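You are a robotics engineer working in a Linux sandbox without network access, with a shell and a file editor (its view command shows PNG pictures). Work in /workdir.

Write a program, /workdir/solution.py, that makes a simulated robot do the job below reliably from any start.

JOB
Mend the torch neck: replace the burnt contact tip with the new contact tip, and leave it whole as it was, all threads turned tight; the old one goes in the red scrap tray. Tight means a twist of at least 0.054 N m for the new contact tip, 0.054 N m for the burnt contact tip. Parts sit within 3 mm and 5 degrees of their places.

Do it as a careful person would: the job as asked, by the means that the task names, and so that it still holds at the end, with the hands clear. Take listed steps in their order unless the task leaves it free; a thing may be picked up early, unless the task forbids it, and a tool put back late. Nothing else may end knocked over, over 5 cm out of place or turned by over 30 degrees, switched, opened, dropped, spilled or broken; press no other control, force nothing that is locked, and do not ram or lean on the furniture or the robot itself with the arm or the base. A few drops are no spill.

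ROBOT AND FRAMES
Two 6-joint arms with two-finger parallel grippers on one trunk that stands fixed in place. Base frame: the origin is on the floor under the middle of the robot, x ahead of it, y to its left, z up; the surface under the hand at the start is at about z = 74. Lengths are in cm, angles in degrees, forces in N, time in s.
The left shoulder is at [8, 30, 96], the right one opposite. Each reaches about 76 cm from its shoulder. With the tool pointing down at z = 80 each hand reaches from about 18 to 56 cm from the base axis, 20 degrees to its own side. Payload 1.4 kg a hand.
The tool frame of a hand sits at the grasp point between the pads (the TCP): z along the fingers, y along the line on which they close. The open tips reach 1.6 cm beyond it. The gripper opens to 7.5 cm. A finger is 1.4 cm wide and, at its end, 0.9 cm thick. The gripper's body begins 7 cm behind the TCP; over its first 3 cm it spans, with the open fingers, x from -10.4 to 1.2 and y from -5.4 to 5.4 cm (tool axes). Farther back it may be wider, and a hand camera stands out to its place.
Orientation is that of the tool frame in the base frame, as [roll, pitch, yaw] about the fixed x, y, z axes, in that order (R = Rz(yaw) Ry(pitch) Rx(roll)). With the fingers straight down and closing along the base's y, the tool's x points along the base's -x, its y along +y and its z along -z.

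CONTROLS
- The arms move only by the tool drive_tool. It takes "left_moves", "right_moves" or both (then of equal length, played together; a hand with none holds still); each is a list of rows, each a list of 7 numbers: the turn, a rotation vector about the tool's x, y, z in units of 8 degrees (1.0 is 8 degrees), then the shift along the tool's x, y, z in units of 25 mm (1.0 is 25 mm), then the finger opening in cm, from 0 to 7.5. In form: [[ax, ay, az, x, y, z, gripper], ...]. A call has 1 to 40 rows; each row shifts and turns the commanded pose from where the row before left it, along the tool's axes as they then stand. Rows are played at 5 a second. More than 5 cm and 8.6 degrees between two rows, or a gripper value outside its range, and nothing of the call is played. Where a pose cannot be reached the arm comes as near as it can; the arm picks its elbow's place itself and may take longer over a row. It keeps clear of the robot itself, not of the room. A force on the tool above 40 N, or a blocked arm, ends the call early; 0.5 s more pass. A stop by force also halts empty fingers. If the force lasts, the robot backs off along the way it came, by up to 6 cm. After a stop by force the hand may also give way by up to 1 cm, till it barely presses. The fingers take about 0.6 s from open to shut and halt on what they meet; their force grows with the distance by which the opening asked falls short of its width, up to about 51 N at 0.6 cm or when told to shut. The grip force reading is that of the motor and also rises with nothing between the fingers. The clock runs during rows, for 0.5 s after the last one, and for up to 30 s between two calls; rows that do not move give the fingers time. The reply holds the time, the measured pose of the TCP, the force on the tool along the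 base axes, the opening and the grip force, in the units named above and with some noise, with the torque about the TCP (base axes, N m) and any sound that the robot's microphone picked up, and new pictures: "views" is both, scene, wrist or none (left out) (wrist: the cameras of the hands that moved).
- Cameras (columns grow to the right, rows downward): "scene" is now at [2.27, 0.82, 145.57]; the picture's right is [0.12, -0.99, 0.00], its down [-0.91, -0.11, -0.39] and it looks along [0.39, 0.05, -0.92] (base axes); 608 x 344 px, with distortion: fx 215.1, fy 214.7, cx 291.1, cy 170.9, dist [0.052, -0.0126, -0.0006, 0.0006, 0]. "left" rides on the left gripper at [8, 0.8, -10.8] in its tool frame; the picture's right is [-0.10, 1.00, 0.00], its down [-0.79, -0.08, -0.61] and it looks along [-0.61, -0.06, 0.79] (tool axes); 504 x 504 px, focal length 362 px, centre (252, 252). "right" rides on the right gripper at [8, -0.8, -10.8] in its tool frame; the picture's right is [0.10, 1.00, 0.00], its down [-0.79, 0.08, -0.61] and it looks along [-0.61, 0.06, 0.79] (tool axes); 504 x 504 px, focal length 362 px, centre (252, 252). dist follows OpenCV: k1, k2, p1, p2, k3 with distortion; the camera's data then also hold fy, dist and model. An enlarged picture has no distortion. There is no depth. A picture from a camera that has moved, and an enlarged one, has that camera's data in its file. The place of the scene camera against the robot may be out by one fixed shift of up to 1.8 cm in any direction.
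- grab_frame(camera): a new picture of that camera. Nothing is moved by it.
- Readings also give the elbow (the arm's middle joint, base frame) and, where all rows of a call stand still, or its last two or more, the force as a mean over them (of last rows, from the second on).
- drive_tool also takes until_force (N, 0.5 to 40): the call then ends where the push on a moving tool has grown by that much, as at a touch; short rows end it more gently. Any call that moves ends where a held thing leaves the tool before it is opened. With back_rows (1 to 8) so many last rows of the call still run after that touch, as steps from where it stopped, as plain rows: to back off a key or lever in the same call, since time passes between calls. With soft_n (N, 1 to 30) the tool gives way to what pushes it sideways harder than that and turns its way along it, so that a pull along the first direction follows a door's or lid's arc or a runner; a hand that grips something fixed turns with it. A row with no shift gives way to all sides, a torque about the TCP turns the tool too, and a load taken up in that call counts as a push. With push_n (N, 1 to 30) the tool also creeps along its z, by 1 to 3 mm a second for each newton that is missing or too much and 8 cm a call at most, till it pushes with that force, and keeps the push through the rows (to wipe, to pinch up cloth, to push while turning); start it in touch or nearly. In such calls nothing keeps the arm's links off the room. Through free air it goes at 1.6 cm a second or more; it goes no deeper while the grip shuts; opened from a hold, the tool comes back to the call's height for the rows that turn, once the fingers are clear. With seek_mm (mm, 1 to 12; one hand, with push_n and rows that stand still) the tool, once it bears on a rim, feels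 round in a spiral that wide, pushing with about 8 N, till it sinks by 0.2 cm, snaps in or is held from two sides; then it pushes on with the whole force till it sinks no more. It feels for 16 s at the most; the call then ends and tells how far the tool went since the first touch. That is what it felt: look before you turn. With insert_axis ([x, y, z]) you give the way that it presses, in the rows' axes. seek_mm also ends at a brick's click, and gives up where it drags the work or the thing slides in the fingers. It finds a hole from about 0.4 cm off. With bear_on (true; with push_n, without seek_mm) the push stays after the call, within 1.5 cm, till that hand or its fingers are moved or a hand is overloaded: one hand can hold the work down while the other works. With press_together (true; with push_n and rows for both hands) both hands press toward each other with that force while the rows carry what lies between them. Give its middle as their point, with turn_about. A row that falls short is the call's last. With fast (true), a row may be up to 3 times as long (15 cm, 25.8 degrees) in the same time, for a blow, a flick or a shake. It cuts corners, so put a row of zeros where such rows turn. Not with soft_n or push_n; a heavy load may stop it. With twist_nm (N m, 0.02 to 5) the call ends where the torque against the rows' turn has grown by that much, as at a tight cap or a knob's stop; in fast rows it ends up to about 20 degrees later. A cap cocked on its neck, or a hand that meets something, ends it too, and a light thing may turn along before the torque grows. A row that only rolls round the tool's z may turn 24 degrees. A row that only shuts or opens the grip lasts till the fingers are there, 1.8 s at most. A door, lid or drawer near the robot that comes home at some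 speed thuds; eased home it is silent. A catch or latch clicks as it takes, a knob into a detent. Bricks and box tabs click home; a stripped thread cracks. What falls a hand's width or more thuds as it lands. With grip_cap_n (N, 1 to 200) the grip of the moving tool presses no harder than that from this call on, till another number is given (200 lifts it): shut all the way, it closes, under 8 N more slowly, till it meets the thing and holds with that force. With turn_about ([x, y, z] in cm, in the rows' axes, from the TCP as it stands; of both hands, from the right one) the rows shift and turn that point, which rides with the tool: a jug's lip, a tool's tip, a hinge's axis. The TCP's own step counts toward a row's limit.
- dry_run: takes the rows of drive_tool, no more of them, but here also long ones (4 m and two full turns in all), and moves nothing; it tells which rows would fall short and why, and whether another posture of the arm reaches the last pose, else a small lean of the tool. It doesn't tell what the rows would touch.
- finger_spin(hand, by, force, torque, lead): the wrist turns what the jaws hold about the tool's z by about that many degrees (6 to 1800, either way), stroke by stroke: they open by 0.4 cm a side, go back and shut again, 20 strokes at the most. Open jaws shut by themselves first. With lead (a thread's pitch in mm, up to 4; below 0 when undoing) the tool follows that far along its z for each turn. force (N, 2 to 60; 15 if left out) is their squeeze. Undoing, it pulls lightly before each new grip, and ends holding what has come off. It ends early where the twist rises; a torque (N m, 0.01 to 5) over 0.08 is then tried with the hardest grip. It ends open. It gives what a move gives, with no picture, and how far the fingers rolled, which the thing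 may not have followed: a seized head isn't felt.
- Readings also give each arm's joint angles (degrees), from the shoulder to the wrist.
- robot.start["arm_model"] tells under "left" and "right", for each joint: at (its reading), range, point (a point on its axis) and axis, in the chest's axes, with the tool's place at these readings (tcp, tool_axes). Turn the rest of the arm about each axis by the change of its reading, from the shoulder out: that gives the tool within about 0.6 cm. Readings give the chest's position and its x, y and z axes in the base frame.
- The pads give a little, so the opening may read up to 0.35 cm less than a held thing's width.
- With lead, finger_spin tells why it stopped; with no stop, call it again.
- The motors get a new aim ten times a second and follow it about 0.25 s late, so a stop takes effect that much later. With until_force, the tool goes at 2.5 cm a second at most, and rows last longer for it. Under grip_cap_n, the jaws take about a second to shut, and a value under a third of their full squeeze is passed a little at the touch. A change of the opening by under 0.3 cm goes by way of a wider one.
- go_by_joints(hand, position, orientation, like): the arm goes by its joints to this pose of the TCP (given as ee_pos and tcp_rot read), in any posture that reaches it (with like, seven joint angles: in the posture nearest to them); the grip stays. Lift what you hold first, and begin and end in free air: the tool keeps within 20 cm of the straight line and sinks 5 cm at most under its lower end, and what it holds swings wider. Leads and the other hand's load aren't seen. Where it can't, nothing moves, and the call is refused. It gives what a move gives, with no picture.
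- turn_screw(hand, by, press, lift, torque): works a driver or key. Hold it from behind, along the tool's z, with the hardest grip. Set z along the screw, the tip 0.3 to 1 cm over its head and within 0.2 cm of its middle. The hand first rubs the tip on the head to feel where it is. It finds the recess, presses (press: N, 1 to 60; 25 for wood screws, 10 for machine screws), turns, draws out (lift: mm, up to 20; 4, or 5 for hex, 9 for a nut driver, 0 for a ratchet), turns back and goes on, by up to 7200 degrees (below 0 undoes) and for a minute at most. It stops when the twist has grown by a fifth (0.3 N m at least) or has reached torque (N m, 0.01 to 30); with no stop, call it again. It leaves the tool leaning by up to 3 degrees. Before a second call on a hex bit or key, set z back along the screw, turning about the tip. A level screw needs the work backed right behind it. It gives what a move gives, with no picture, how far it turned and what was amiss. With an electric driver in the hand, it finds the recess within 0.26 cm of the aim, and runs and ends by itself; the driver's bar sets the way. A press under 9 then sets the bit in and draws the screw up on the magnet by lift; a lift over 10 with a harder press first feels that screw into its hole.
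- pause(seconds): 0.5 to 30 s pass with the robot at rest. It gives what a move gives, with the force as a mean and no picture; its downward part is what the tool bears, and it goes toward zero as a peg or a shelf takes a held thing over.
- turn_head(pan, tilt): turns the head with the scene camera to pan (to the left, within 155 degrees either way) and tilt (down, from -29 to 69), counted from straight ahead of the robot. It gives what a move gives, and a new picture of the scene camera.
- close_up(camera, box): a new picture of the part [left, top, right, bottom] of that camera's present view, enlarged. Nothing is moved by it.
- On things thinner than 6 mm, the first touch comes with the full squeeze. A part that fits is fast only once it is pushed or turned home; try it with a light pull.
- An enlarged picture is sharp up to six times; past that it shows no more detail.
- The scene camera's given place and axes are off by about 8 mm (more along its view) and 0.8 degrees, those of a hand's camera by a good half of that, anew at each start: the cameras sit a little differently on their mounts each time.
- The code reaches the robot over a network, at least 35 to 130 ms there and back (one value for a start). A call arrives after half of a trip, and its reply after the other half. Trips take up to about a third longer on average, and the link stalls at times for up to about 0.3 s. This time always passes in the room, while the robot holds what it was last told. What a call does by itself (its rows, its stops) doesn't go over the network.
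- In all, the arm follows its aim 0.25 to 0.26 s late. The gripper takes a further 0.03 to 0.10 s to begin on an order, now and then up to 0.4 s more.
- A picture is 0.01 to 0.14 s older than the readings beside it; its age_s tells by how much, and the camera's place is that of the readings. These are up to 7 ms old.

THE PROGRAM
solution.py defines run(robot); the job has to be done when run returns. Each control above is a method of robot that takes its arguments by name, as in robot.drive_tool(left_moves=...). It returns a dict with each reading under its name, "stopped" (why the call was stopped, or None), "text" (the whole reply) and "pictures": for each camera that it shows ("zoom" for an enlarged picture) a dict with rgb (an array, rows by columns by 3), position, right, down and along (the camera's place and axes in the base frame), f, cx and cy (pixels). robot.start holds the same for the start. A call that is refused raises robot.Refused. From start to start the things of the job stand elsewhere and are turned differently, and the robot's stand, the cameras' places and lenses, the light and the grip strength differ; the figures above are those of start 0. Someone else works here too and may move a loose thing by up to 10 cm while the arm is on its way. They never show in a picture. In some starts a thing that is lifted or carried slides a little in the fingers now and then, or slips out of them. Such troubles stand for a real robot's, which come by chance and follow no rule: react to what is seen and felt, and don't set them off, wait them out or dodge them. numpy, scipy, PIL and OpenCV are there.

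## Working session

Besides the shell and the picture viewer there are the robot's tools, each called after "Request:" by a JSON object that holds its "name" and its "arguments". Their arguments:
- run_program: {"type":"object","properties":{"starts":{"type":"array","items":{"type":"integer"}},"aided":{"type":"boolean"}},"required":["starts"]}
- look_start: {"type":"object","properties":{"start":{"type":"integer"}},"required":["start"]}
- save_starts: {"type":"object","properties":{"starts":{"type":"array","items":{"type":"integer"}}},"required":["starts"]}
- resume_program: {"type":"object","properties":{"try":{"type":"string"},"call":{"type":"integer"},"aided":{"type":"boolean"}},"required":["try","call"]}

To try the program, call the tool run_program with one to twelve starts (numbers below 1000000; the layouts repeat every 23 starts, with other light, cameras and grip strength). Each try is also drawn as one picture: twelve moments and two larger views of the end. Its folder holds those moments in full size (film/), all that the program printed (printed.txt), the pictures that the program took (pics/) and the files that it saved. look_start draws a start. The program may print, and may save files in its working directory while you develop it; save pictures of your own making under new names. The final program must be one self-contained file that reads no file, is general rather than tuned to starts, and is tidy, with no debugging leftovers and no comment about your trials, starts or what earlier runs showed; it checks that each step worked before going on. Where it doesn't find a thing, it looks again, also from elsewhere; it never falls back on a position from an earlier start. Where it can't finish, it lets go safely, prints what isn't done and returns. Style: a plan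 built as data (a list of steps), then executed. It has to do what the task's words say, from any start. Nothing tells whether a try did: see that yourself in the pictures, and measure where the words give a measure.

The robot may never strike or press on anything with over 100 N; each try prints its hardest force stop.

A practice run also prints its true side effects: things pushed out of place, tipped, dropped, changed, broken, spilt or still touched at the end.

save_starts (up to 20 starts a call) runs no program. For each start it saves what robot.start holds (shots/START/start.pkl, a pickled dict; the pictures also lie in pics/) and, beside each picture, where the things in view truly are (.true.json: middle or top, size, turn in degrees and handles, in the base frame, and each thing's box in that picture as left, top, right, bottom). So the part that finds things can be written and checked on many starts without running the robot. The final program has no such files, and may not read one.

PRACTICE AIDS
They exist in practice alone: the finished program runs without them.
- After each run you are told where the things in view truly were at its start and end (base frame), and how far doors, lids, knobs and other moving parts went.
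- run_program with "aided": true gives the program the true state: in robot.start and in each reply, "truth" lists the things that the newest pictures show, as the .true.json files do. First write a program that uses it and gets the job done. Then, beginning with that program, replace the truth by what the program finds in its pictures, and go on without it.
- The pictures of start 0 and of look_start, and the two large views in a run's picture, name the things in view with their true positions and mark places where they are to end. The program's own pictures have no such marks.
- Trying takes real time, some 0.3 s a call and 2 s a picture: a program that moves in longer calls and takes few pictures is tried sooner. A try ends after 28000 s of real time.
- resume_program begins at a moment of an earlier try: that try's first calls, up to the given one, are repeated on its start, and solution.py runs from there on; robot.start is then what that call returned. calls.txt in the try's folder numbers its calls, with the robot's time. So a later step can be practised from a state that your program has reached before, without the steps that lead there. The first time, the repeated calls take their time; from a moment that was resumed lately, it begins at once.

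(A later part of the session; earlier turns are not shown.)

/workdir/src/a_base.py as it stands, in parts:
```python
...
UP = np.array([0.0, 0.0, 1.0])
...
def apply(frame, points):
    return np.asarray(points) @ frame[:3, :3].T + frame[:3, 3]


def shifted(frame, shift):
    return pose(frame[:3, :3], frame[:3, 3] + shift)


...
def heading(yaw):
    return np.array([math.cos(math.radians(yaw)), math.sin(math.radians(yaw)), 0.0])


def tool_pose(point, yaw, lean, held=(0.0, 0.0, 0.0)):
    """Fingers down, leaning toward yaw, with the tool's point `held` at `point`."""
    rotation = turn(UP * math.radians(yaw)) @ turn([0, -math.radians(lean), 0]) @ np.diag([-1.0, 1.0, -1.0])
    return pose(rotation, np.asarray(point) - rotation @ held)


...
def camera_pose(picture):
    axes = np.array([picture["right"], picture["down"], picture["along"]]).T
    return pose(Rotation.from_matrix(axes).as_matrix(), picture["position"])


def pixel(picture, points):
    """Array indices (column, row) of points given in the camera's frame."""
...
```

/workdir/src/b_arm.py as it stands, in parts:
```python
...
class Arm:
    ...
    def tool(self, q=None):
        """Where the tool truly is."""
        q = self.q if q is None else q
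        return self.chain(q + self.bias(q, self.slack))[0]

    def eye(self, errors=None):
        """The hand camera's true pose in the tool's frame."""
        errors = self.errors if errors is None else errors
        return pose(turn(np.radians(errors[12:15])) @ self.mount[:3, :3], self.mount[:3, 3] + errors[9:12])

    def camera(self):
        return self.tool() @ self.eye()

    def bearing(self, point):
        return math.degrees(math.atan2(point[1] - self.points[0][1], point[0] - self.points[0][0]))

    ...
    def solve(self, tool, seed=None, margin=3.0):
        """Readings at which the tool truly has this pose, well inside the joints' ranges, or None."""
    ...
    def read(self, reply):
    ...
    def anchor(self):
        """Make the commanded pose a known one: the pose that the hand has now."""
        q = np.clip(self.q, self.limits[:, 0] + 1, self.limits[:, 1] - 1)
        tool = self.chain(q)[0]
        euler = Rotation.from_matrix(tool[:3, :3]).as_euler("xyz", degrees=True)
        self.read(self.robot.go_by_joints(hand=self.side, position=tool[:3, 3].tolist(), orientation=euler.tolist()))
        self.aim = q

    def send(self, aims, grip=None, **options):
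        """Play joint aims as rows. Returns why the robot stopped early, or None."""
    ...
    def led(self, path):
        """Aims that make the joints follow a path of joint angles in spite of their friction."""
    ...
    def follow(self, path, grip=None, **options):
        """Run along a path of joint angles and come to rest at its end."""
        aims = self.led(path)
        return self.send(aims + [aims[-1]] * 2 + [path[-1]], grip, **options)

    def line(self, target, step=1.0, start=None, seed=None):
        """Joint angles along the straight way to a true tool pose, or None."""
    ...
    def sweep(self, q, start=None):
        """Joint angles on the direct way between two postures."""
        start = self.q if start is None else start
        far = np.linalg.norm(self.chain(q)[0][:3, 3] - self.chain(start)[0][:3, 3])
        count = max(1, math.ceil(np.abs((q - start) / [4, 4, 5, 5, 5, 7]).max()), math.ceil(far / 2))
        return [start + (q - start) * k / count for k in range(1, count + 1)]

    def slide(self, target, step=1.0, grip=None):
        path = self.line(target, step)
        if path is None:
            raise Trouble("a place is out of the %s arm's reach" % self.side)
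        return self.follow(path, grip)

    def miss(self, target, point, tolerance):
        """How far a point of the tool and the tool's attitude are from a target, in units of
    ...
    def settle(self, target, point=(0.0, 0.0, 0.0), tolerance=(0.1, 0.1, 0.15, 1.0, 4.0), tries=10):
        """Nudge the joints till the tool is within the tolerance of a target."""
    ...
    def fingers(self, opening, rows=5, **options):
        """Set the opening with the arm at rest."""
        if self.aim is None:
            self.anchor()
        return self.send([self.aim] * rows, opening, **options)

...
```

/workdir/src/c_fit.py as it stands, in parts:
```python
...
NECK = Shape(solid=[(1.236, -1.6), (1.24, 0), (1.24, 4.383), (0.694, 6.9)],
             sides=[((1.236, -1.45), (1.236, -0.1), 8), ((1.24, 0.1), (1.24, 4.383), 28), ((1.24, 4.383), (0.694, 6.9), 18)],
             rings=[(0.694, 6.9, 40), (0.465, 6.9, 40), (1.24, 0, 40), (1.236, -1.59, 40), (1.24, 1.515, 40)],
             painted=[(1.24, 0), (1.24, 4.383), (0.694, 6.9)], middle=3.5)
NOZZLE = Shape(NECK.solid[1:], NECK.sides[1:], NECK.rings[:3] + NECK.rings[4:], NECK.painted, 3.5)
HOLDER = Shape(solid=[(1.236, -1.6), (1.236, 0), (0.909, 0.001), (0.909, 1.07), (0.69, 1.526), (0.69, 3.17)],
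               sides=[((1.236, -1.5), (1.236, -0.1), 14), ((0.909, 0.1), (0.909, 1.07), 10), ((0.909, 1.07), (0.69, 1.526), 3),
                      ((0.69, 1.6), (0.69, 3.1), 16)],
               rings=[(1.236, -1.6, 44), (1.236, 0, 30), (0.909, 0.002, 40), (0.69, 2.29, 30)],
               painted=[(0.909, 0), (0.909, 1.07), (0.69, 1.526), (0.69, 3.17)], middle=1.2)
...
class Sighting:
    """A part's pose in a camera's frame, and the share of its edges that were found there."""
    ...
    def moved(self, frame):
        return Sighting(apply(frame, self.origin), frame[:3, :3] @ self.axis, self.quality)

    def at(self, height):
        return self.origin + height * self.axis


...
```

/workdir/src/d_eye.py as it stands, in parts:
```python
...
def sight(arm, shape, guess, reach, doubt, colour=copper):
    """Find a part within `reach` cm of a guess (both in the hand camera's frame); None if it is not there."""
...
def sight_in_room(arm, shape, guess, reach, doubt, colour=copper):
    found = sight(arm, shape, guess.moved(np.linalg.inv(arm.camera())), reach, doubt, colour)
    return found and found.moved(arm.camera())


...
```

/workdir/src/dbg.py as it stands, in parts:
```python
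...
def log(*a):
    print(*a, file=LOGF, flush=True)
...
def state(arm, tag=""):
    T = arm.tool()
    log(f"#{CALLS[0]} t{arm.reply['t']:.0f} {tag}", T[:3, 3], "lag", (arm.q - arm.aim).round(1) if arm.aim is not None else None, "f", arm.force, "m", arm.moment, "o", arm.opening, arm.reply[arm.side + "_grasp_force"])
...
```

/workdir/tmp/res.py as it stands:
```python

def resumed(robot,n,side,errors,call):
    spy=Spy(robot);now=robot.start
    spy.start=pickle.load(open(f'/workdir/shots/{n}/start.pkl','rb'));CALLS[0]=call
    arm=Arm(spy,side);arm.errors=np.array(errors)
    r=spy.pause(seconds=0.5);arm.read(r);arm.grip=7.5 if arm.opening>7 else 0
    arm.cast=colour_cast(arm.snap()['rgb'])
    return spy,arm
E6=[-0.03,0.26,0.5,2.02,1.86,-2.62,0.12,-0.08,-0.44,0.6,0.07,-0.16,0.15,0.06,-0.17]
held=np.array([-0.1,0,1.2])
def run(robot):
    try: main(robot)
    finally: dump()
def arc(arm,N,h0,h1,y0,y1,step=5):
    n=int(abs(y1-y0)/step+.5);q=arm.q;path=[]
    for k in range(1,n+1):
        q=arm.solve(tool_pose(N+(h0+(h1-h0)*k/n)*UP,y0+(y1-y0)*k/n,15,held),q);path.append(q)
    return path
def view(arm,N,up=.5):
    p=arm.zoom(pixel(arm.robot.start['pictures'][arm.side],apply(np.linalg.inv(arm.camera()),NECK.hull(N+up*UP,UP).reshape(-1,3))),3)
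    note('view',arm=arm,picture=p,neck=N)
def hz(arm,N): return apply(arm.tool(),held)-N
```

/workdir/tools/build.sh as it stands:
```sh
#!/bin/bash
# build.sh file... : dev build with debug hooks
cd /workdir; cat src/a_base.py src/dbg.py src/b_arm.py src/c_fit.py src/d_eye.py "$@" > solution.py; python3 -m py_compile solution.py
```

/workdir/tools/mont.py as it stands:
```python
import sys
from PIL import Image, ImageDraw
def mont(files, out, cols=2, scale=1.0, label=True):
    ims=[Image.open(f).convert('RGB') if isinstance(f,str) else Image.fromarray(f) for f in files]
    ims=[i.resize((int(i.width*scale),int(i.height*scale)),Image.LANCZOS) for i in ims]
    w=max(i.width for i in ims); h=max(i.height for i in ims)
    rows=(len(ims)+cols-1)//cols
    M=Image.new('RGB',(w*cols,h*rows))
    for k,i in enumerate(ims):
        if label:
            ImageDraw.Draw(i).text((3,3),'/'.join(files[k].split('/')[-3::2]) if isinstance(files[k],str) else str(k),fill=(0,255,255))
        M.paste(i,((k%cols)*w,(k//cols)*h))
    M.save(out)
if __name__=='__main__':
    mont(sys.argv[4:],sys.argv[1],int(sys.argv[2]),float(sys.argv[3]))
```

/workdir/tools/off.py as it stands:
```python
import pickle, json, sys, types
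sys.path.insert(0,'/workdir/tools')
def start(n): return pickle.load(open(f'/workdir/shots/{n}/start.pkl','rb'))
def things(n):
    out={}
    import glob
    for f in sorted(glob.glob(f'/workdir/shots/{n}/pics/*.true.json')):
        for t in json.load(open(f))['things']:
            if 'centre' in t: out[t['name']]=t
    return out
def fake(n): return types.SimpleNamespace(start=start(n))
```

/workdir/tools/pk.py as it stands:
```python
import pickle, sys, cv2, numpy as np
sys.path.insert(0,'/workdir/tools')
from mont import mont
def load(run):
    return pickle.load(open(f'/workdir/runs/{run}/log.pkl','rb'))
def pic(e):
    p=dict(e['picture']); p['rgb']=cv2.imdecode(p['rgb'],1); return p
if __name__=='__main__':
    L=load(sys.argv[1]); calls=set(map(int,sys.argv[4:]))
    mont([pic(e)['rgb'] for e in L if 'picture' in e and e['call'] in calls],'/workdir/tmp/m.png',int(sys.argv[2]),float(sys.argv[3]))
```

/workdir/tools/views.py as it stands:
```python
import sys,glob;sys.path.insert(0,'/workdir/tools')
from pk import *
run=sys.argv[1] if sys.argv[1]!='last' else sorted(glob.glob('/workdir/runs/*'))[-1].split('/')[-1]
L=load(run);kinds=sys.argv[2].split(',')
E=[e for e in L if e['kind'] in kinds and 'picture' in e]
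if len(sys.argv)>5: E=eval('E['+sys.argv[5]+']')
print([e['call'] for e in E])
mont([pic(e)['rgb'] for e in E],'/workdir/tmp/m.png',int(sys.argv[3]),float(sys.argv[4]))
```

```bash
cd /workdir && cut -c1-200 runs/017_start6/log.txt;  python3 tools/views.py last view 5 0.6
```

```text
#485 view neck=[ 44.2  -13.78  84.42] opening=3.04 t=722.0
1 shut [-0.03  0.05  4.56] 1.12 8.8
    0 lag [-0.  -1.7  1.  -1.  -1.5 -0.5] m [ 0.04 -0.06  0.04] [-3.4 -1.5 -0.6]
2 shut [-0.03 -0.04  4.36] 1.12 8.4
    0 lag [-0.1 -1.6  1.  -0.8 -1.5 -0.5] m [0.02 0.02 0.04] [-3.4 -0.6  1. ]
3 shut [-0.01 -0.06  4.33] 1.1 12.8
    0 lag [-0.2 -1.6  1.3 -1.  -1.3 -0.6] m [ 0.03 -0.01  0.  ] [-3.  -2.3  0.2]
4 shut [-0.07 -0.    4.29] 1.09 14.9
    0 lag [-0.1 -1.5  1.1 -0.6 -1.7 -0.6] m [ 0.04 -0.01  0.07] [-3.3 -1.   0.5]
5 shut [-0.04  0.13  4.33] 1.08 12.5
    0 lag [-0.1 -1.4  0.9 -0.6 -1.5 -0.6] m [0.   0.06 0.  ] [-3.  -1.1 -0.4]
6 shut [-0.02 -0.01  4.28] 1.06 13.0
    0 lag [-0.1 -1.6  1.4 -0.9 -1.4 -0.6] m [ 0.05 -0.01  0.03] [-3.5 -2.3 -0.4]
7 shut [-0.03 -0.06  4.26] 1.12 11.2
    0 lag [-0.1 -1.5  1.2 -0.7 -1.6 -0.6] m [0.04 0.08 0.05] [-3.6 -0.6  0.2]
8 shut [-0.06  0.11  4.22] 1.06 11.2
    0 lag [-0.2 -1.1  0.6 -0.3 -1.5 -0.6] m [0.11 0.01 0.03] [-2.4 -2.6  0.7]
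#541 view neck=[ 44.2  -13.78  84.42] opening=2.99 t=871.7
9 shut [-0.06 -0.05  4.33] 1.08 13.9
    0 lag [-0.2  1.6 -1.   1.5 -0.9 -0.7] m [-0.01  0.    0.02] [3.  0.5 1.1]
    6 lag [-0.2  1.4 -0.7  1.2 -1.3 -0.5] m [-0.04  0.03  0.06] [2.1 0.8 1.1]
    12 lag [-0.1 -1.3  0.9 -0.1 -1.4 -0.4] m [ 0.06 -0.03  0.03] [-3.2 -1.1  1. ]
    18 lag [-0.1 -1.6  1.4 -0.8 -1.7 -0.7] m [0.06 0.07 0.05] [-3.4 -1.  -0.7]
10 shut [-0.03  0.11  4.2 ] 1.08 14.7
    0 lag [-0.2  1.4 -0.6  0.8 -1.  -0.6] m [ 0.03 -0.01  0.03] [2.7 0.6 0.3]
    6 lag [-0.2  1.3 -0.6  0.9 -1.1 -0.7] m [ 0.04 -0.05  0.05] [2.6 0.9 0.6]
    12 lag [-0.1 -1.7  1.6 -1.1 -1.2 -0.6] m [0.01 0.03 0.05] [-2.2 -0.9 -0.6]
    18 lag [-0.1 -1.4  1.1 -0.7 -1.3 -0.7] m [0.06 0.05 0.06] [-3.  -1.3  0.3]
#560 view neck=[ 44.2  -13.78  84.42] opening=3.0 t=914.0
11 shut [-0.01  0.13  4.22] 1.08 14.2
    0 lag [-0.1  1.4 -0.6  0.7 -1.  -0.5] m [-0.01  0.04  0.04] [ 2.1  1.5 -0.8]
    6 lag [-0.2  1.5 -0.8  0.9 -1.1 -0.5] m [0.02 0.   0.07] [3.1 2.6 0.2]
    12 lag [-0.2 -1.3  0.9 -0.7 -1.2 -0.7] m [ 0.03 -0.02  0.05] [-2.6 -2.  -0.1]
    18 lag [-0.2 -1.3  0.8 -0.6 -1.1 -1. ] m [0.06 0.   0.1 ] [-2.8 -1.8 -0.2]
#571 view neck=[ 44.2  -13.78  84.42] opening=2.99 t=936.9
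12 shut [-0.03 -0.03  4.28] 1.08 14.8
    0 lag [-0.2  1.4 -0.7  1.1 -0.9 -1. ] m [-0.03  0.04  0.08] [2.8 1.3 0.9]
    6 lag [-0.2  1.3 -0.5  0.7 -1.2 -1.2] m [-0.06 -0.01  0.08] [2.8 1.9 2.4]
    12 lag [-0.2 -1.2  0.7 -0.5 -1.2 -1.3] m [ 0.   -0.02  0.14] [-3.2 -2.1  0. ]
    18 lag [-0.3 -1.4  1.1 -1.  -1.1 -0.8] m [0.04 0.01 0.09] [-4.3 -1.9 -0.3]
#581 view neck=[ 44.2  -13.78  84.42] opening=2.97 t=958.2
13 shut [-0.03  0.11  4.22] 1.06 15.4
    0 lag [-0.2  1.7 -1.1  1.4 -1.1 -1. ] m [-0.01  0.02  0.06] [2.3 1.2 0.6]
    6 lag [-0.2  1.5 -0.9  0.9 -1.3 -1. ] m [0.   0.04 0.07] [3.  0.9 0.8]
    12 lag [-0.2 -1.4  1.1 -1.  -1.2 -1.3] m [ 0.02 -0.04  0.11] [-2.5 -0.7 -0.5]
    18 lag [-0.4 -1.4  1.1 -1.  -1.1 -1. ] m [0.01 0.   0.09] [-3.4 -1.9 -0.1]
[485, 541, 560, 571, 581]
```

View /workdir/tmp/m.png

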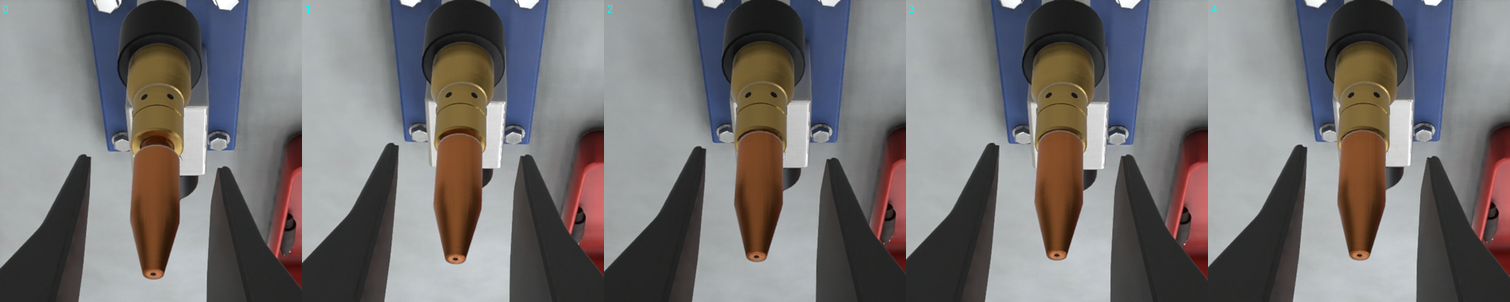

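```bash
cd /workdir && cat > tmp/e13.py <<'E'
def main(robot):
    robot,arm=resumed(robot,6,'right',E6,588)
    N=np.array([44.2,-13.78,84.42]);az=arm.bearing(N);arm.grip=3
    arm.anchor()
    h=4.2;tol=(.15,.2,.2,1.5,5)
    def yaw():
        r=robot.grab_frame(camera='right');return [(t['yaw'],t['centre']) for t in r.get('truth',[]) if t['name']=='new contact tip']
    y=az-60
    for cap in (0,12,20,28,38,200,200):
        arm.follow(arc(arm,N,h,h,y,az+20,6));arm.anchor();y=az-20
        arm.settle(tool_pose(N+h*UP,az+20,15,held),held,tol)
        if cap: arm.fingers(0,7,grip_cap_n=cap)
        h0=hz(arm,N);log(cap,'shut',h0,arm.opening,arm.reply['right_grasp_force'],yaw())
        path=arc(arm,N,h0[2],h0[2],az+20,az-20,2);aims=arm.led(path)
        for i in range(0,20,4):
            arm.send(aims[i:i+4]+[aims[i+3]]*6);log('   ',i,'lag',(arm.q-arm.aim).round(2),'m',arm.moment,arm.force)
        arm.send([path[-1]]);arm.fingers(3.0,3)
    log(yaw())
E
tools/build.sh tmp/res.py tmp/e13.py
```

```text
(no output)
```

Request:
{"name": "resume_program", "arguments": {"try": "017_start6", "call": 588, "aided": true}}

```text
start 6: the program ran to its end; ended at 1133 s after 89 calls; force stops 0; side effects: none; picture: runs/018_start6/film.png
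truly, at the start (base frame, cm): new contact tip middle [49.4, -21.4, 76.1], turned 2.0 degrees; gas nozzle middle [44.9, -13.0, 87.9], turned -90.0 degrees; red scrap tray top [34.4, 6.0, 74.4], turned 90.0 degrees; yellow plug middle [37.0, 40.5, 74.7], turned 0.0 degrees; blue plug middle [44.8, 40.1, 74.7], turned 0.0 degrees; red plug middle [40.9, 42.7, 74.7], turned 0.0 degrees; black plug middle [33.1, 42.1, 74.7], turned 0.0 degrees; green plug middle [29.2, 39.7, 74.7], turned 0.0 degrees; red scrap tray middle [34.4, 6.0, 75.4], turned -90.0 degrees; leaflet middle [74.3, -3.8, 87.3], turned -74.0 degrees
truly, at the end (base frame, cm): new contact tip middle [44.9, -13.0, 88.9], turned 78.0 degrees; gas nozzle middle [36.7, -19.3, 77.4], turned -90.0 degrees; burnt contact tip middle [37.4, 8.5, 75.0], turned 5.0 degrees; red scrap tray top [33.9, 6.2, 74.4], turned 90.0 degrees; yellow plug middle [37.0, 40.5, 74.7], turned 0.0 degrees; blue plug middle [44.8, 40.1, 74.7], turned 0.0 degrees; red plug middle [40.9, 42.7, 74.7], turned 0.0 degrees; black plug middle [33.1, 42.1, 74.7], turned 0.0 degrees; green plug middle [29.2, 39.7, 74.7], turned 0.0 degrees; red scrap tray middle [33.9, 6.2, 75.4], turned -90.0 degrees; leaflet middle [74.3, -3.8, 87.3], turned -74.0 degrees
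```

```bash
cd /workdir && cut -c1-200 runs/018_start6/log.txt
```

```text
0 shut [-0.04  0.14  4.01] 3.01 0.1 [(84.0, [44.9, -13.0, 88.9])]
    0 lag [ 0.04  1.73 -0.83  0.88 -0.62 -0.97] m [0.04 0.04 0.04] [3.  1.7 0.7]
    4 lag [-0.15  1.61 -0.43  0.61 -0.51 -0.44] m [0.   0.05 0.05] [2.1 0.9 0.8]
    8 lag [-0.28  1.33 -0.19 -0.04 -1.02 -0.75] m [ 0.03 -0.02  0.03] [ 1.7 -0.6 -0.2]
    12 lag [-0.31 -1.19  0.49 -0.43 -0.75 -0.58] m [0.06 0.01 0.03] [-2.1 -0.9  0.2]
    16 lag [-0.36 -1.25  0.88 -1.01 -0.84 -0.49] m [ 0.04 -0.02  0.03] [-1.9 -1.6 -0.6]
12 shut [0.01 0.07 4.17] 1.08 12.2 [(84.0, [44.9, -13.0, 88.9])]
    0 lag [ 0.08  1.68 -0.53  0.54 -1.1  -1.12] m [-0.04 -0.01  0.07] [3.4 1.4 0.1]
    4 lag [-0.1   1.63 -0.49  0.74 -1.13 -0.86] m [0.   0.07 0.08] [ 1.6  1.6 -0.2]
    8 lag [-0.06  1.23 -0.11  0.01 -1.17 -0.74] m [0.01 0.02 0.09] [ 3.6  1.  -0.1]
    12 lag [-0.07 -1.12  0.99 -0.7  -1.25 -1.  ] m [0.05 0.   0.07] [-3.2 -2.3  0.1]
    16 lag [-0.13 -1.38  0.63 -0.47 -1.4  -1.11] m [ 0.06 -0.03  0.11] [-3.2 -1.   0.8]
20 shut [-0.18  0.07  4.07] 1.07 25.2 [(84.0, [44.9, -13.0, 88.9])]
    0 lag [ 0.09  1.73 -0.73  1.03 -1.25 -1.12] m [ 0.04 -0.04  0.1 ] [ 2.6  1.2 -1. ]
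    4 lag [-0.12  1.8  -0.84  1.32 -1.16 -0.98] m [0.01 0.   0.09] [ 2.4  1.7 -1.2]
    8 lag [-0.14  1.43 -0.47  0.49 -1.25 -1.19] m [ 0.01 -0.01  0.14] [ 2.3  1.3 -1.4]
    12 lag [-0.09 -1.39  1.3  -1.02 -1.24 -1.23] m [ 0.02 -0.08  0.14] [-2.8 -1.5  0.3]
    16 lag [-0.07 -1.6   0.95 -0.72 -1.22 -1.07] m [ 0.02 -0.01  0.08] [-2.5 -1.3  0.7]
28 shut [-0.15  0.02  4.11] 1.06 26.7 [(78.0, [44.9, -13.0, 88.9])]
    0 lag [ 0.06  1.73 -0.65  1.08 -1.16 -1.53] m [-0.01 -0.01  0.19] [2.9 1.  0.7]
    4 lag [-0.    1.76 -0.72  1.25 -0.92 -0.86] m [-0.02  0.03  0.09] [2.5 0.8 0.6]
    8 lag [-0.07  1.36 -0.32  0.43 -1.19 -1.03] m [-0.01 -0.02  0.18] [ 1.5  1.3 -0.4]
    12 lag [-0.02 -1.37  1.32 -0.84 -1.2  -1.23] m [ 0.01 -0.07  0.14] [-3.6 -1.9 -0.1]
    16 lag [ 0.01 -1.65  1.02 -0.63 -1.15 -0.69] m [ 0.01 -0.03  0.12] [-3.6 -1.2  0.4]
38 shut [-0.09 -0.01  4.2 ] 1.04 31.1 [(78.0, [44.9, -13.0, 88.9])]
    0 lag [-0.02  1.75 -1.08  1.23 -0.91 -1.45] m [-0.02 -0.04  0.17] [ 2.4  1.2 -0.7]
    4 lag [-0.12  1.69 -1.03  1.26 -1.02 -1.17] m [0.02 0.01 0.11] [ 1.7  0.5 -0.1]
    8 lag [-0.23  1.21 -0.45  0.38 -1.33 -1.47] m [ 0.01 -0.01  0.15] [ 1.4  2.1 -0.2]
    12 lag [-0.14 -1.07  0.96 -0.71 -1.18 -1.55] m [ 0.01 -0.08  0.2 ] [-2.5 -1.  -0.3]
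    16 lag [-0.01 -1.57  1.13 -0.89 -1.11 -0.95] m [0.07 0.02 0.09] [-2.6 -1.  -0.9]
200 shut [-0.15 -0.01  4.02] 1.03 52.5 [(78.0, [44.9, -13.0, 88.9])]
    0 lag [ 0.03  1.99 -1.51  1.72 -1.23 -1.9 ] m [ 0.   -0.06  0.24] [ 3.   0.6 -0.5]
    4 lag [-0.04  1.53 -0.77  0.96 -0.95 -1.22] m [ 0.   -0.04  0.12] [3.6 1.4 0.1]
    8 lag [-0.09  1.22 -0.41  0.29 -1.24 -1.85] m [-0.01  0.    0.23] [ 1.2  0.9 -0.6]
    12 lag [-0.01 -0.84  0.62 -0.35 -1.07 -1.65] m [0.07 0.05 0.22] [-2.3 -2.7 -0.4]
    16 lag [-0.06 -1.14  0.48 -0.33 -1.14 -1.27] m [0.02 0.01 0.12] [-2.9 -1.2 -1.1]
200 shut [-0.17  0.01  4.07] 1.06 53.2 [(78.0, [44.9, -13.0, 88.9])]
    0 lag [ 0.1   1.77 -1.14  1.45 -1.15 -1.9 ] m [-0.03 -0.06  0.23] [ 1.8  1.4 -0.7]
    4 lag [-0.14  1.63 -0.89  1.21 -1.19 -1.68] m [-0.05 -0.06  0.18] [ 1.6  0.9 -1.2]
    8 lag [-0.11  1.27 -0.5   0.43 -1.25 -1.84] m [0.   0.01 0.27] [ 1.9  0.9 -0.8]
    12 lag [ 0.06 -1.25  1.27 -0.99 -0.98 -1.39] m [ 0.06 -0.1   0.2 ] [-1.9 -1.2 -0.5]
    16 lag [-0.04 -1.22  0.63 -0.49 -1.09 -1.24] m [ 0.05 -0.03  0.13] [-2.6 -1.4  0.3]
[(78.0, [44.9, -13.0, 88.9])]
```

```bash
cd /workdir
cat > tmp/e14.py <<'E'
def main(robot):
    robot,arm=resumed(robot,6,'right',E6,677)
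    N=np.array([44.2,-13.78,84.42]);az=arm.bearing(N);arm.grip=3
    arm.anchor();view(arm,N)
    arm.slide(shifted(arm.tool(),8*UP),1,7.5)
    P=np.array([35.53,-19.85,74]);a3=arm.bearing(P)
    arm.follow(arm.sweep(arm.solve(tool_pose(P+22*UP,a3,15,held))))
    arm.slide(tool_pose(P+9*UP,a3,15,held),1.5)
    s=sight_in_room(arm,NOZZLE,Sighting(P,UP,0),2,1);P=s.at(2)-2*UP
    arm.anchor()
    arm.slide(tool_pose(P+2.4*UP,a3,15,held),.6,5.0)
    for i in range(3):
        s=sight_in_room(arm,NOZZLE,Sighting(P,UP,0),.8,1);P=s.at(2)-2*UP
        G=tool_pose(P+2.4*UP,a3,15,held)
        if np.abs(arm.miss(G,held,(.15,.08,.2,1,4))[0]).max()<1:break
        arm.settle(G,held,(.12,.07,.15,1,4))
    s=sight(arm,NOZZLE,s.moved(np.linalg.inv(arm.camera())),.8,10)
    arm.fingers(3.2,3);arm.fingers(0,4);state(arm,'shut')
    arm.slide(shifted(arm.tool(),4*UP),.7);state(arm,'lift')
    s=sight(arm,NOZZLE,s,.8,10)
    arm.slide(shifted(arm.tool(),15*UP),1.5)
    foot=s.moved(arm.eye()).origin
    arm.follow(arm.sweep(arm.solve(tool_pose(N+8*UP,az,15,foot))));arm.anchor()
    s=sight(arm,NOZZLE,s,.8,10)
    n=sight_in_room(arm,HOLDER,Sighting(N,UP,0),.8,2,brass)
    arm.settle(tool_pose(N+7.3*UP,az,15,foot),foot);view(arm,N,1.5)
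    rel=lambda:(apply(arm.tool(),foot)-N)@np.array([heading(az),heading(az+90),UP]).T
    arm.slide(tool_pose(N+3.6*UP,az,15,foot),.4);log(rel(),arm.force)
    n=sight_in_room(arm,HOLDER,Sighting(N,UP,0),.8,2,brass);view(arm,N,1.5)
    path=arm.line(tool_pose(N-3*UP,az,15,foot),.2);aims=arm.led(path)
    for k in range(0,len(aims),2):
        arm.send(aims[k:k+2]);log(k,rel(),arm.force,arm.moment)
        if arm.force[2]>24:break
    view(arm,N)
    arm.anchor();log(rel(),arm.force)
    path=arm.line(shifted(arm.tool(),.3*UP),.2);arm.send(arm.led(path)+arm.led(path)[-1:]);log('pull',rel(),arm.force)
    arm.anchor();arm.fingers(7.5);sight_in_room(arm,NECK,Sighting(N,UP,0),.8,2)
    arm.slide(shifted(arm.tool(),8*UP),1,7.5)
E
tools/build.sh tmp/res.py tmp/e14.py
```

```text
(no output)
```

Request:
{"name": "resume_program", "arguments": {"try": "018_start6", "call": 677}}

```text
start 6: the program ran to its end; ended at 1211 s after 62 calls; force stops 0; side effects: none; picture: runs/019_start6/film.png
truly, at the start (base frame, cm): new contact tip middle [49.4, -21.4, 76.1], turned 2.0 degrees; gas nozzle middle [44.9, -13.0, 87.9], turned -90.0 degrees; red scrap tray top [34.4, 6.0, 74.4], turned 90.0 degrees; yellow plug middle [37.0, 40.5, 74.7], turned 0.0 degrees; blue plug middle [44.8, 40.1, 74.7], turned 0.0 degrees; red plug middle [40.9, 42.7, 74.7], turned 0.0 degrees; black plug middle [33.1, 42.1, 74.7], turned 0.0 degrees; green plug middle [29.2, 39.7, 74.7], turned 0.0 degrees; red scrap tray middle [34.4, 6.0, 75.4], turned -90.0 degrees; leaflet middle [74.3, -3.8, 87.3], turned -74.0 degrees
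truly, at the end (base frame, cm): new contact tip middle [44.9, -13.0, 88.9], turned 78.0 degrees; gas nozzle middle [44.9, -13.0, 87.9], turned -83.0 degrees; burnt contact tip middle [37.4, 8.5, 75.0], turned 5.0 degrees; red scrap tray top [33.9, 6.2, 74.4], turned 90.0 degrees; yellow plug middle [37.0, 40.5, 74.7], turned 0.0 degrees; blue plug middle [44.8, 40.1, 74.7], turned 0.0 degrees; red plug middle [40.9, 42.7, 74.7], turned 0.0 degrees; black plug middle [33.1, 42.1, 74.7], turned 0.0 degrees; green plug middle [29.2, 39.7, 74.7], turned 0.0 degrees; red scrap tray middle [33.9, 6.2, 75.4], turned -90.0 degrees; leaflet middle [74.3, -3.8, 87.3], turned -74.0 degrees
```

```bash
cd /workdir && cut -c1-200 runs/019_start6/log.txt;python3 tools/views.py last view,sight 5 0.6
```

```text
#681 view neck=[ 44.2  -13.78  84.42] opening=3.05 t=1135.3
#686 t1144 sight NOZZLE q0.88 s0.93 room [ 35.64 -19.87  74.07] [-0.1  0. ] tool [ 1.54 -0.12  9.53] [-14.    0.1]
#689 t1149 sight NOZZLE q0.89 s0.96 room [ 35.54 -20.    74.12] [ 0. -0.] tool [ 0.13 -0.04  3.17] [-13.9  -0.1]
#692 t1153 sight NOZZLE q0.89 s0.95 room [ 35.55 -20.    74.07] [-0. -0.] tool [ 0.52 -0.03  3.65] [-14.7  -0.1]
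#693 t1153 sight NOZZLE q0.89 s0.96 room [ 35.54 -20.    74.07] [-0. -0.] tool [ 0.53 -0.03  3.65] [-14.7  -0.1]
#695 t1158 shut [ 35.14 -20.14  77.74] lag [ 0.  -0.   0.1 -0.   0.   0.1] f [-0.4 -0.1 -0.6] m [-0.01 -0.01 -0.01] o 2.36 53.0
#696 t1160 lift [ 34.83 -20.24  81.53] lag [-0.1  0.   0.6 -0.2 -0.  -0.1] f [-1.4  0.2 -0.9] m [-0.04  0.    0.  ] o 2.36 53.4
#697 t1160 sight NOZZLE q0.86 s0.91 room [ 35.2  -20.08  77.87] [0.3 0.1] tool [0.53 0.03 3.65] [-14.6  -0.2]
#701 t1167 sight NOZZLE q0.88 s0.88 room [ 43.9  -14.15  91.77] [2.3 0.5] tool [0.59 0.04 3.76] [-15.7  -0.3]
#702 t1167 sight HOLDER q0.82 s0.67 room [ 44.31 -13.78  84.45] [0.3 0.1] tool [ 1.81  0.22 10.99] [-13.7   0. ]
#713 view neck=[ 44.2  -13.78  84.42] opening=2.33 t=1182.7
[0.05 0.05 3.3 ] [ 0.   0.1 -1.2]
#715 t1186 sight HOLDER q0.68 s0.56 room [ 44.18 -13.68  84.41] [ 0.  -0.1] tool [1.41 0.07 6.84] [-14.7  -0. ]
#716 view neck=[ 44.2  -13.78  84.42] opening=2.35 t=1186.0
0 [-0.16  0.03  2.33] [ 0.  -0.9  0.3] [-0.04  0.05  0.01]
2 [-0.06  0.03  1.95] [0.7 0.5 0.3] [-0.05  0.03 -0.01]
4 [ 0.05 -0.    1.73] [-1.4  0.9  0.1] [ 0.04  0.03 -0.01]
6 [-0.02  0.    1.27] [ 0.1 -0.5  0.3] [ 0.    0.05 -0.01]
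8 [0.02 0.07 0.96] [ 0.2 -0.8  1.7] [ 0.01  0.04 -0.02]
10 [0.02 0.07 0.86] [ 0.7 -0.9  4. ] [ 0.01  0.03 -0.03]
12 [0.04 0.07 0.58] [0.8 0.2 5. ] [-0.08  0.07 -0.01]
14 [0.05 0.07 0.53] [-1.  -0.8  6.8] [-0.07  0.08 -0.06]
16 [0.01 0.07 0.4 ] [ 0.3 -0.8 10.4] [-0.06  0.08  0.01]
18 [0.03 0.07 0.29] [ 0.5 -0.3 12.7] [-0.1   0.08 -0.03]
20 [0.02 0.07 0.23] [-0.6 -0.4 14.1] [-0.05  0.09 -0.02]
#728 !! drive_tool None ['heard: snap']
22 [-0.    0.03 -0.13] [-0.3 -0.2 10.9] [-0.07  0.13 -0.06]
24 [ 0.02  0.03 -0.16] [-1.5 -0.6 16.1] [-0.07  0.04 -0.02]
26 [-0.    0.03 -0.18] [-1.7 -0.3 16.2] [-0.05  0.08  0.  ]
28 [-0.01  0.03 -0.21] [-2.2 -0.7 17.7] [-0.05  0.06  0.01]
30 [ 0.02  0.06 -0.24] [-2.3 -0.9 19.8] [-0.13  0.06 -0.05]
#733 view neck=[ 44.2  -13.78  84.42] opening=2.35 t=1202.4
[0.02 0.06 0.04] [-1.   0.9  4.3]
pull [0.01 0.06 0.21] [ 0.4  0.3 -6. ]
#738 t1208 sight NECK q0.91 s0.93 room [ 44.12 -13.71  84.37] [ 0.6 -0.3] tool [0.6  0.04 3.75] [-15.8  -0.3]
[681, 686, 689, 692, 693, 697, 701, 702, 713, 715, 716, 733, 738]
```

View /workdir/tmp/m.png

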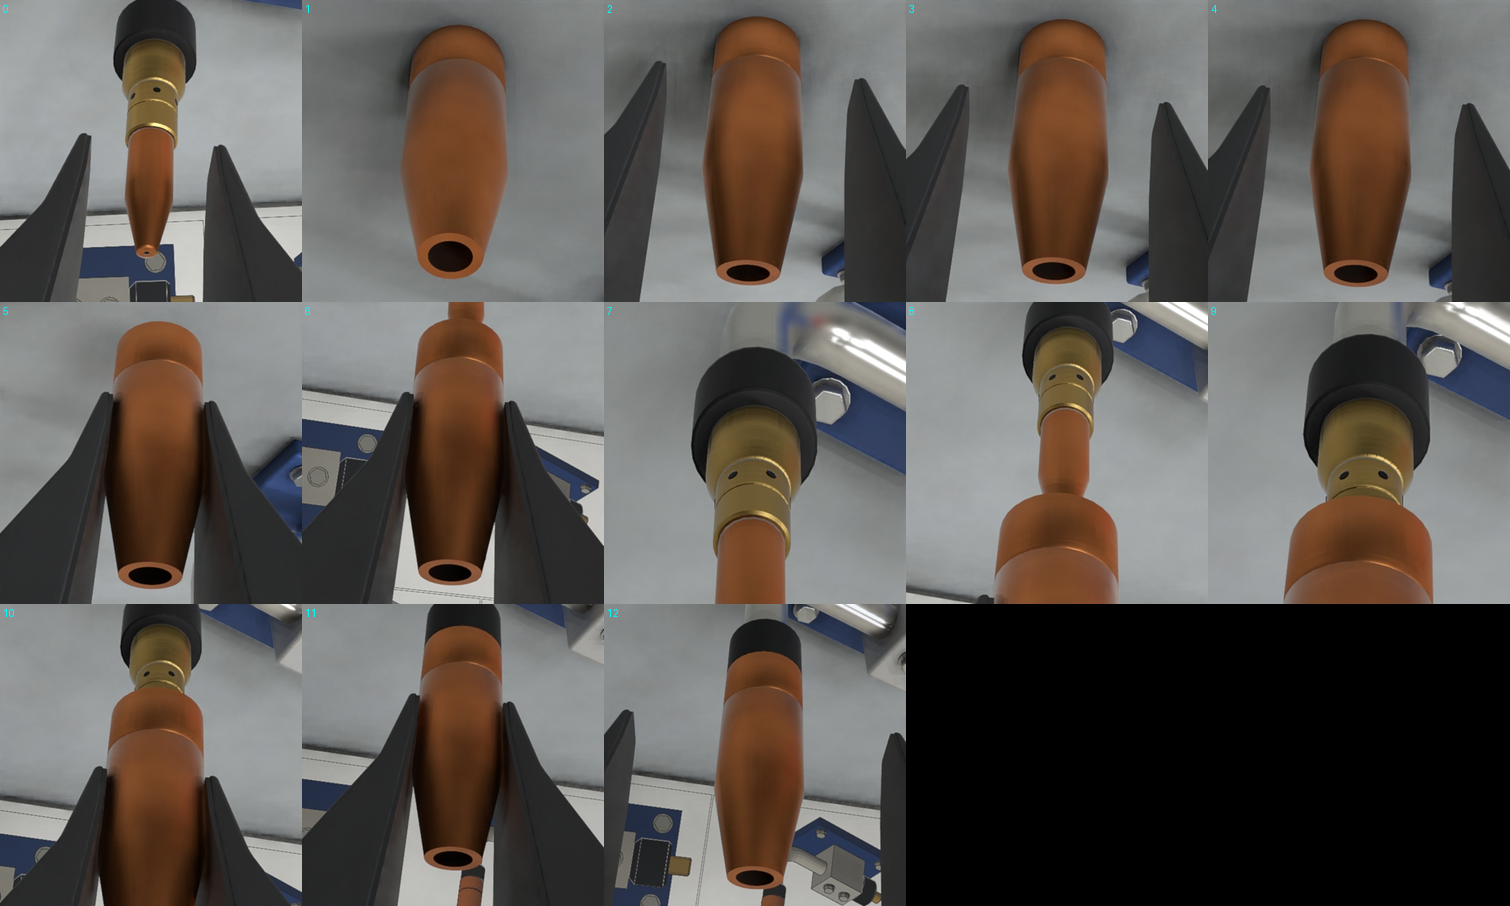

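```bash
cd /workdir
cat > tmp/top.py <<'E'
exec(open('tools/off.py').read())
from mont import mont
exec(open('src/a_base.py').read())
def top(p,s=5,x=(10,85),y=(-55,55),z=74):
    Y,X=np.meshgrid(np.arange(y[1],y[0],-1/s),np.arange(x[1],x[0],-1/s))
    P=apply(np.linalg.inv(camera_pose(p)),np.dstack([X,Y,0*X+z]));px=pixel(p,P).astype(np.float32)
    return cv2.remap(p['rgb'],px[...,0],px[...,1],cv2.INTER_CUBIC)
a=int(sys.argv[1])
mont([top(start(n)['pictures']['scene']) for n in range(a,min(23,a+12))],'tmp/m.png',3,1)
E
python3 tmp/top.py 0; cp tmp/m.png tmp/m0.png; python3 tmp/top.py 12
```

```text
(no output)
```

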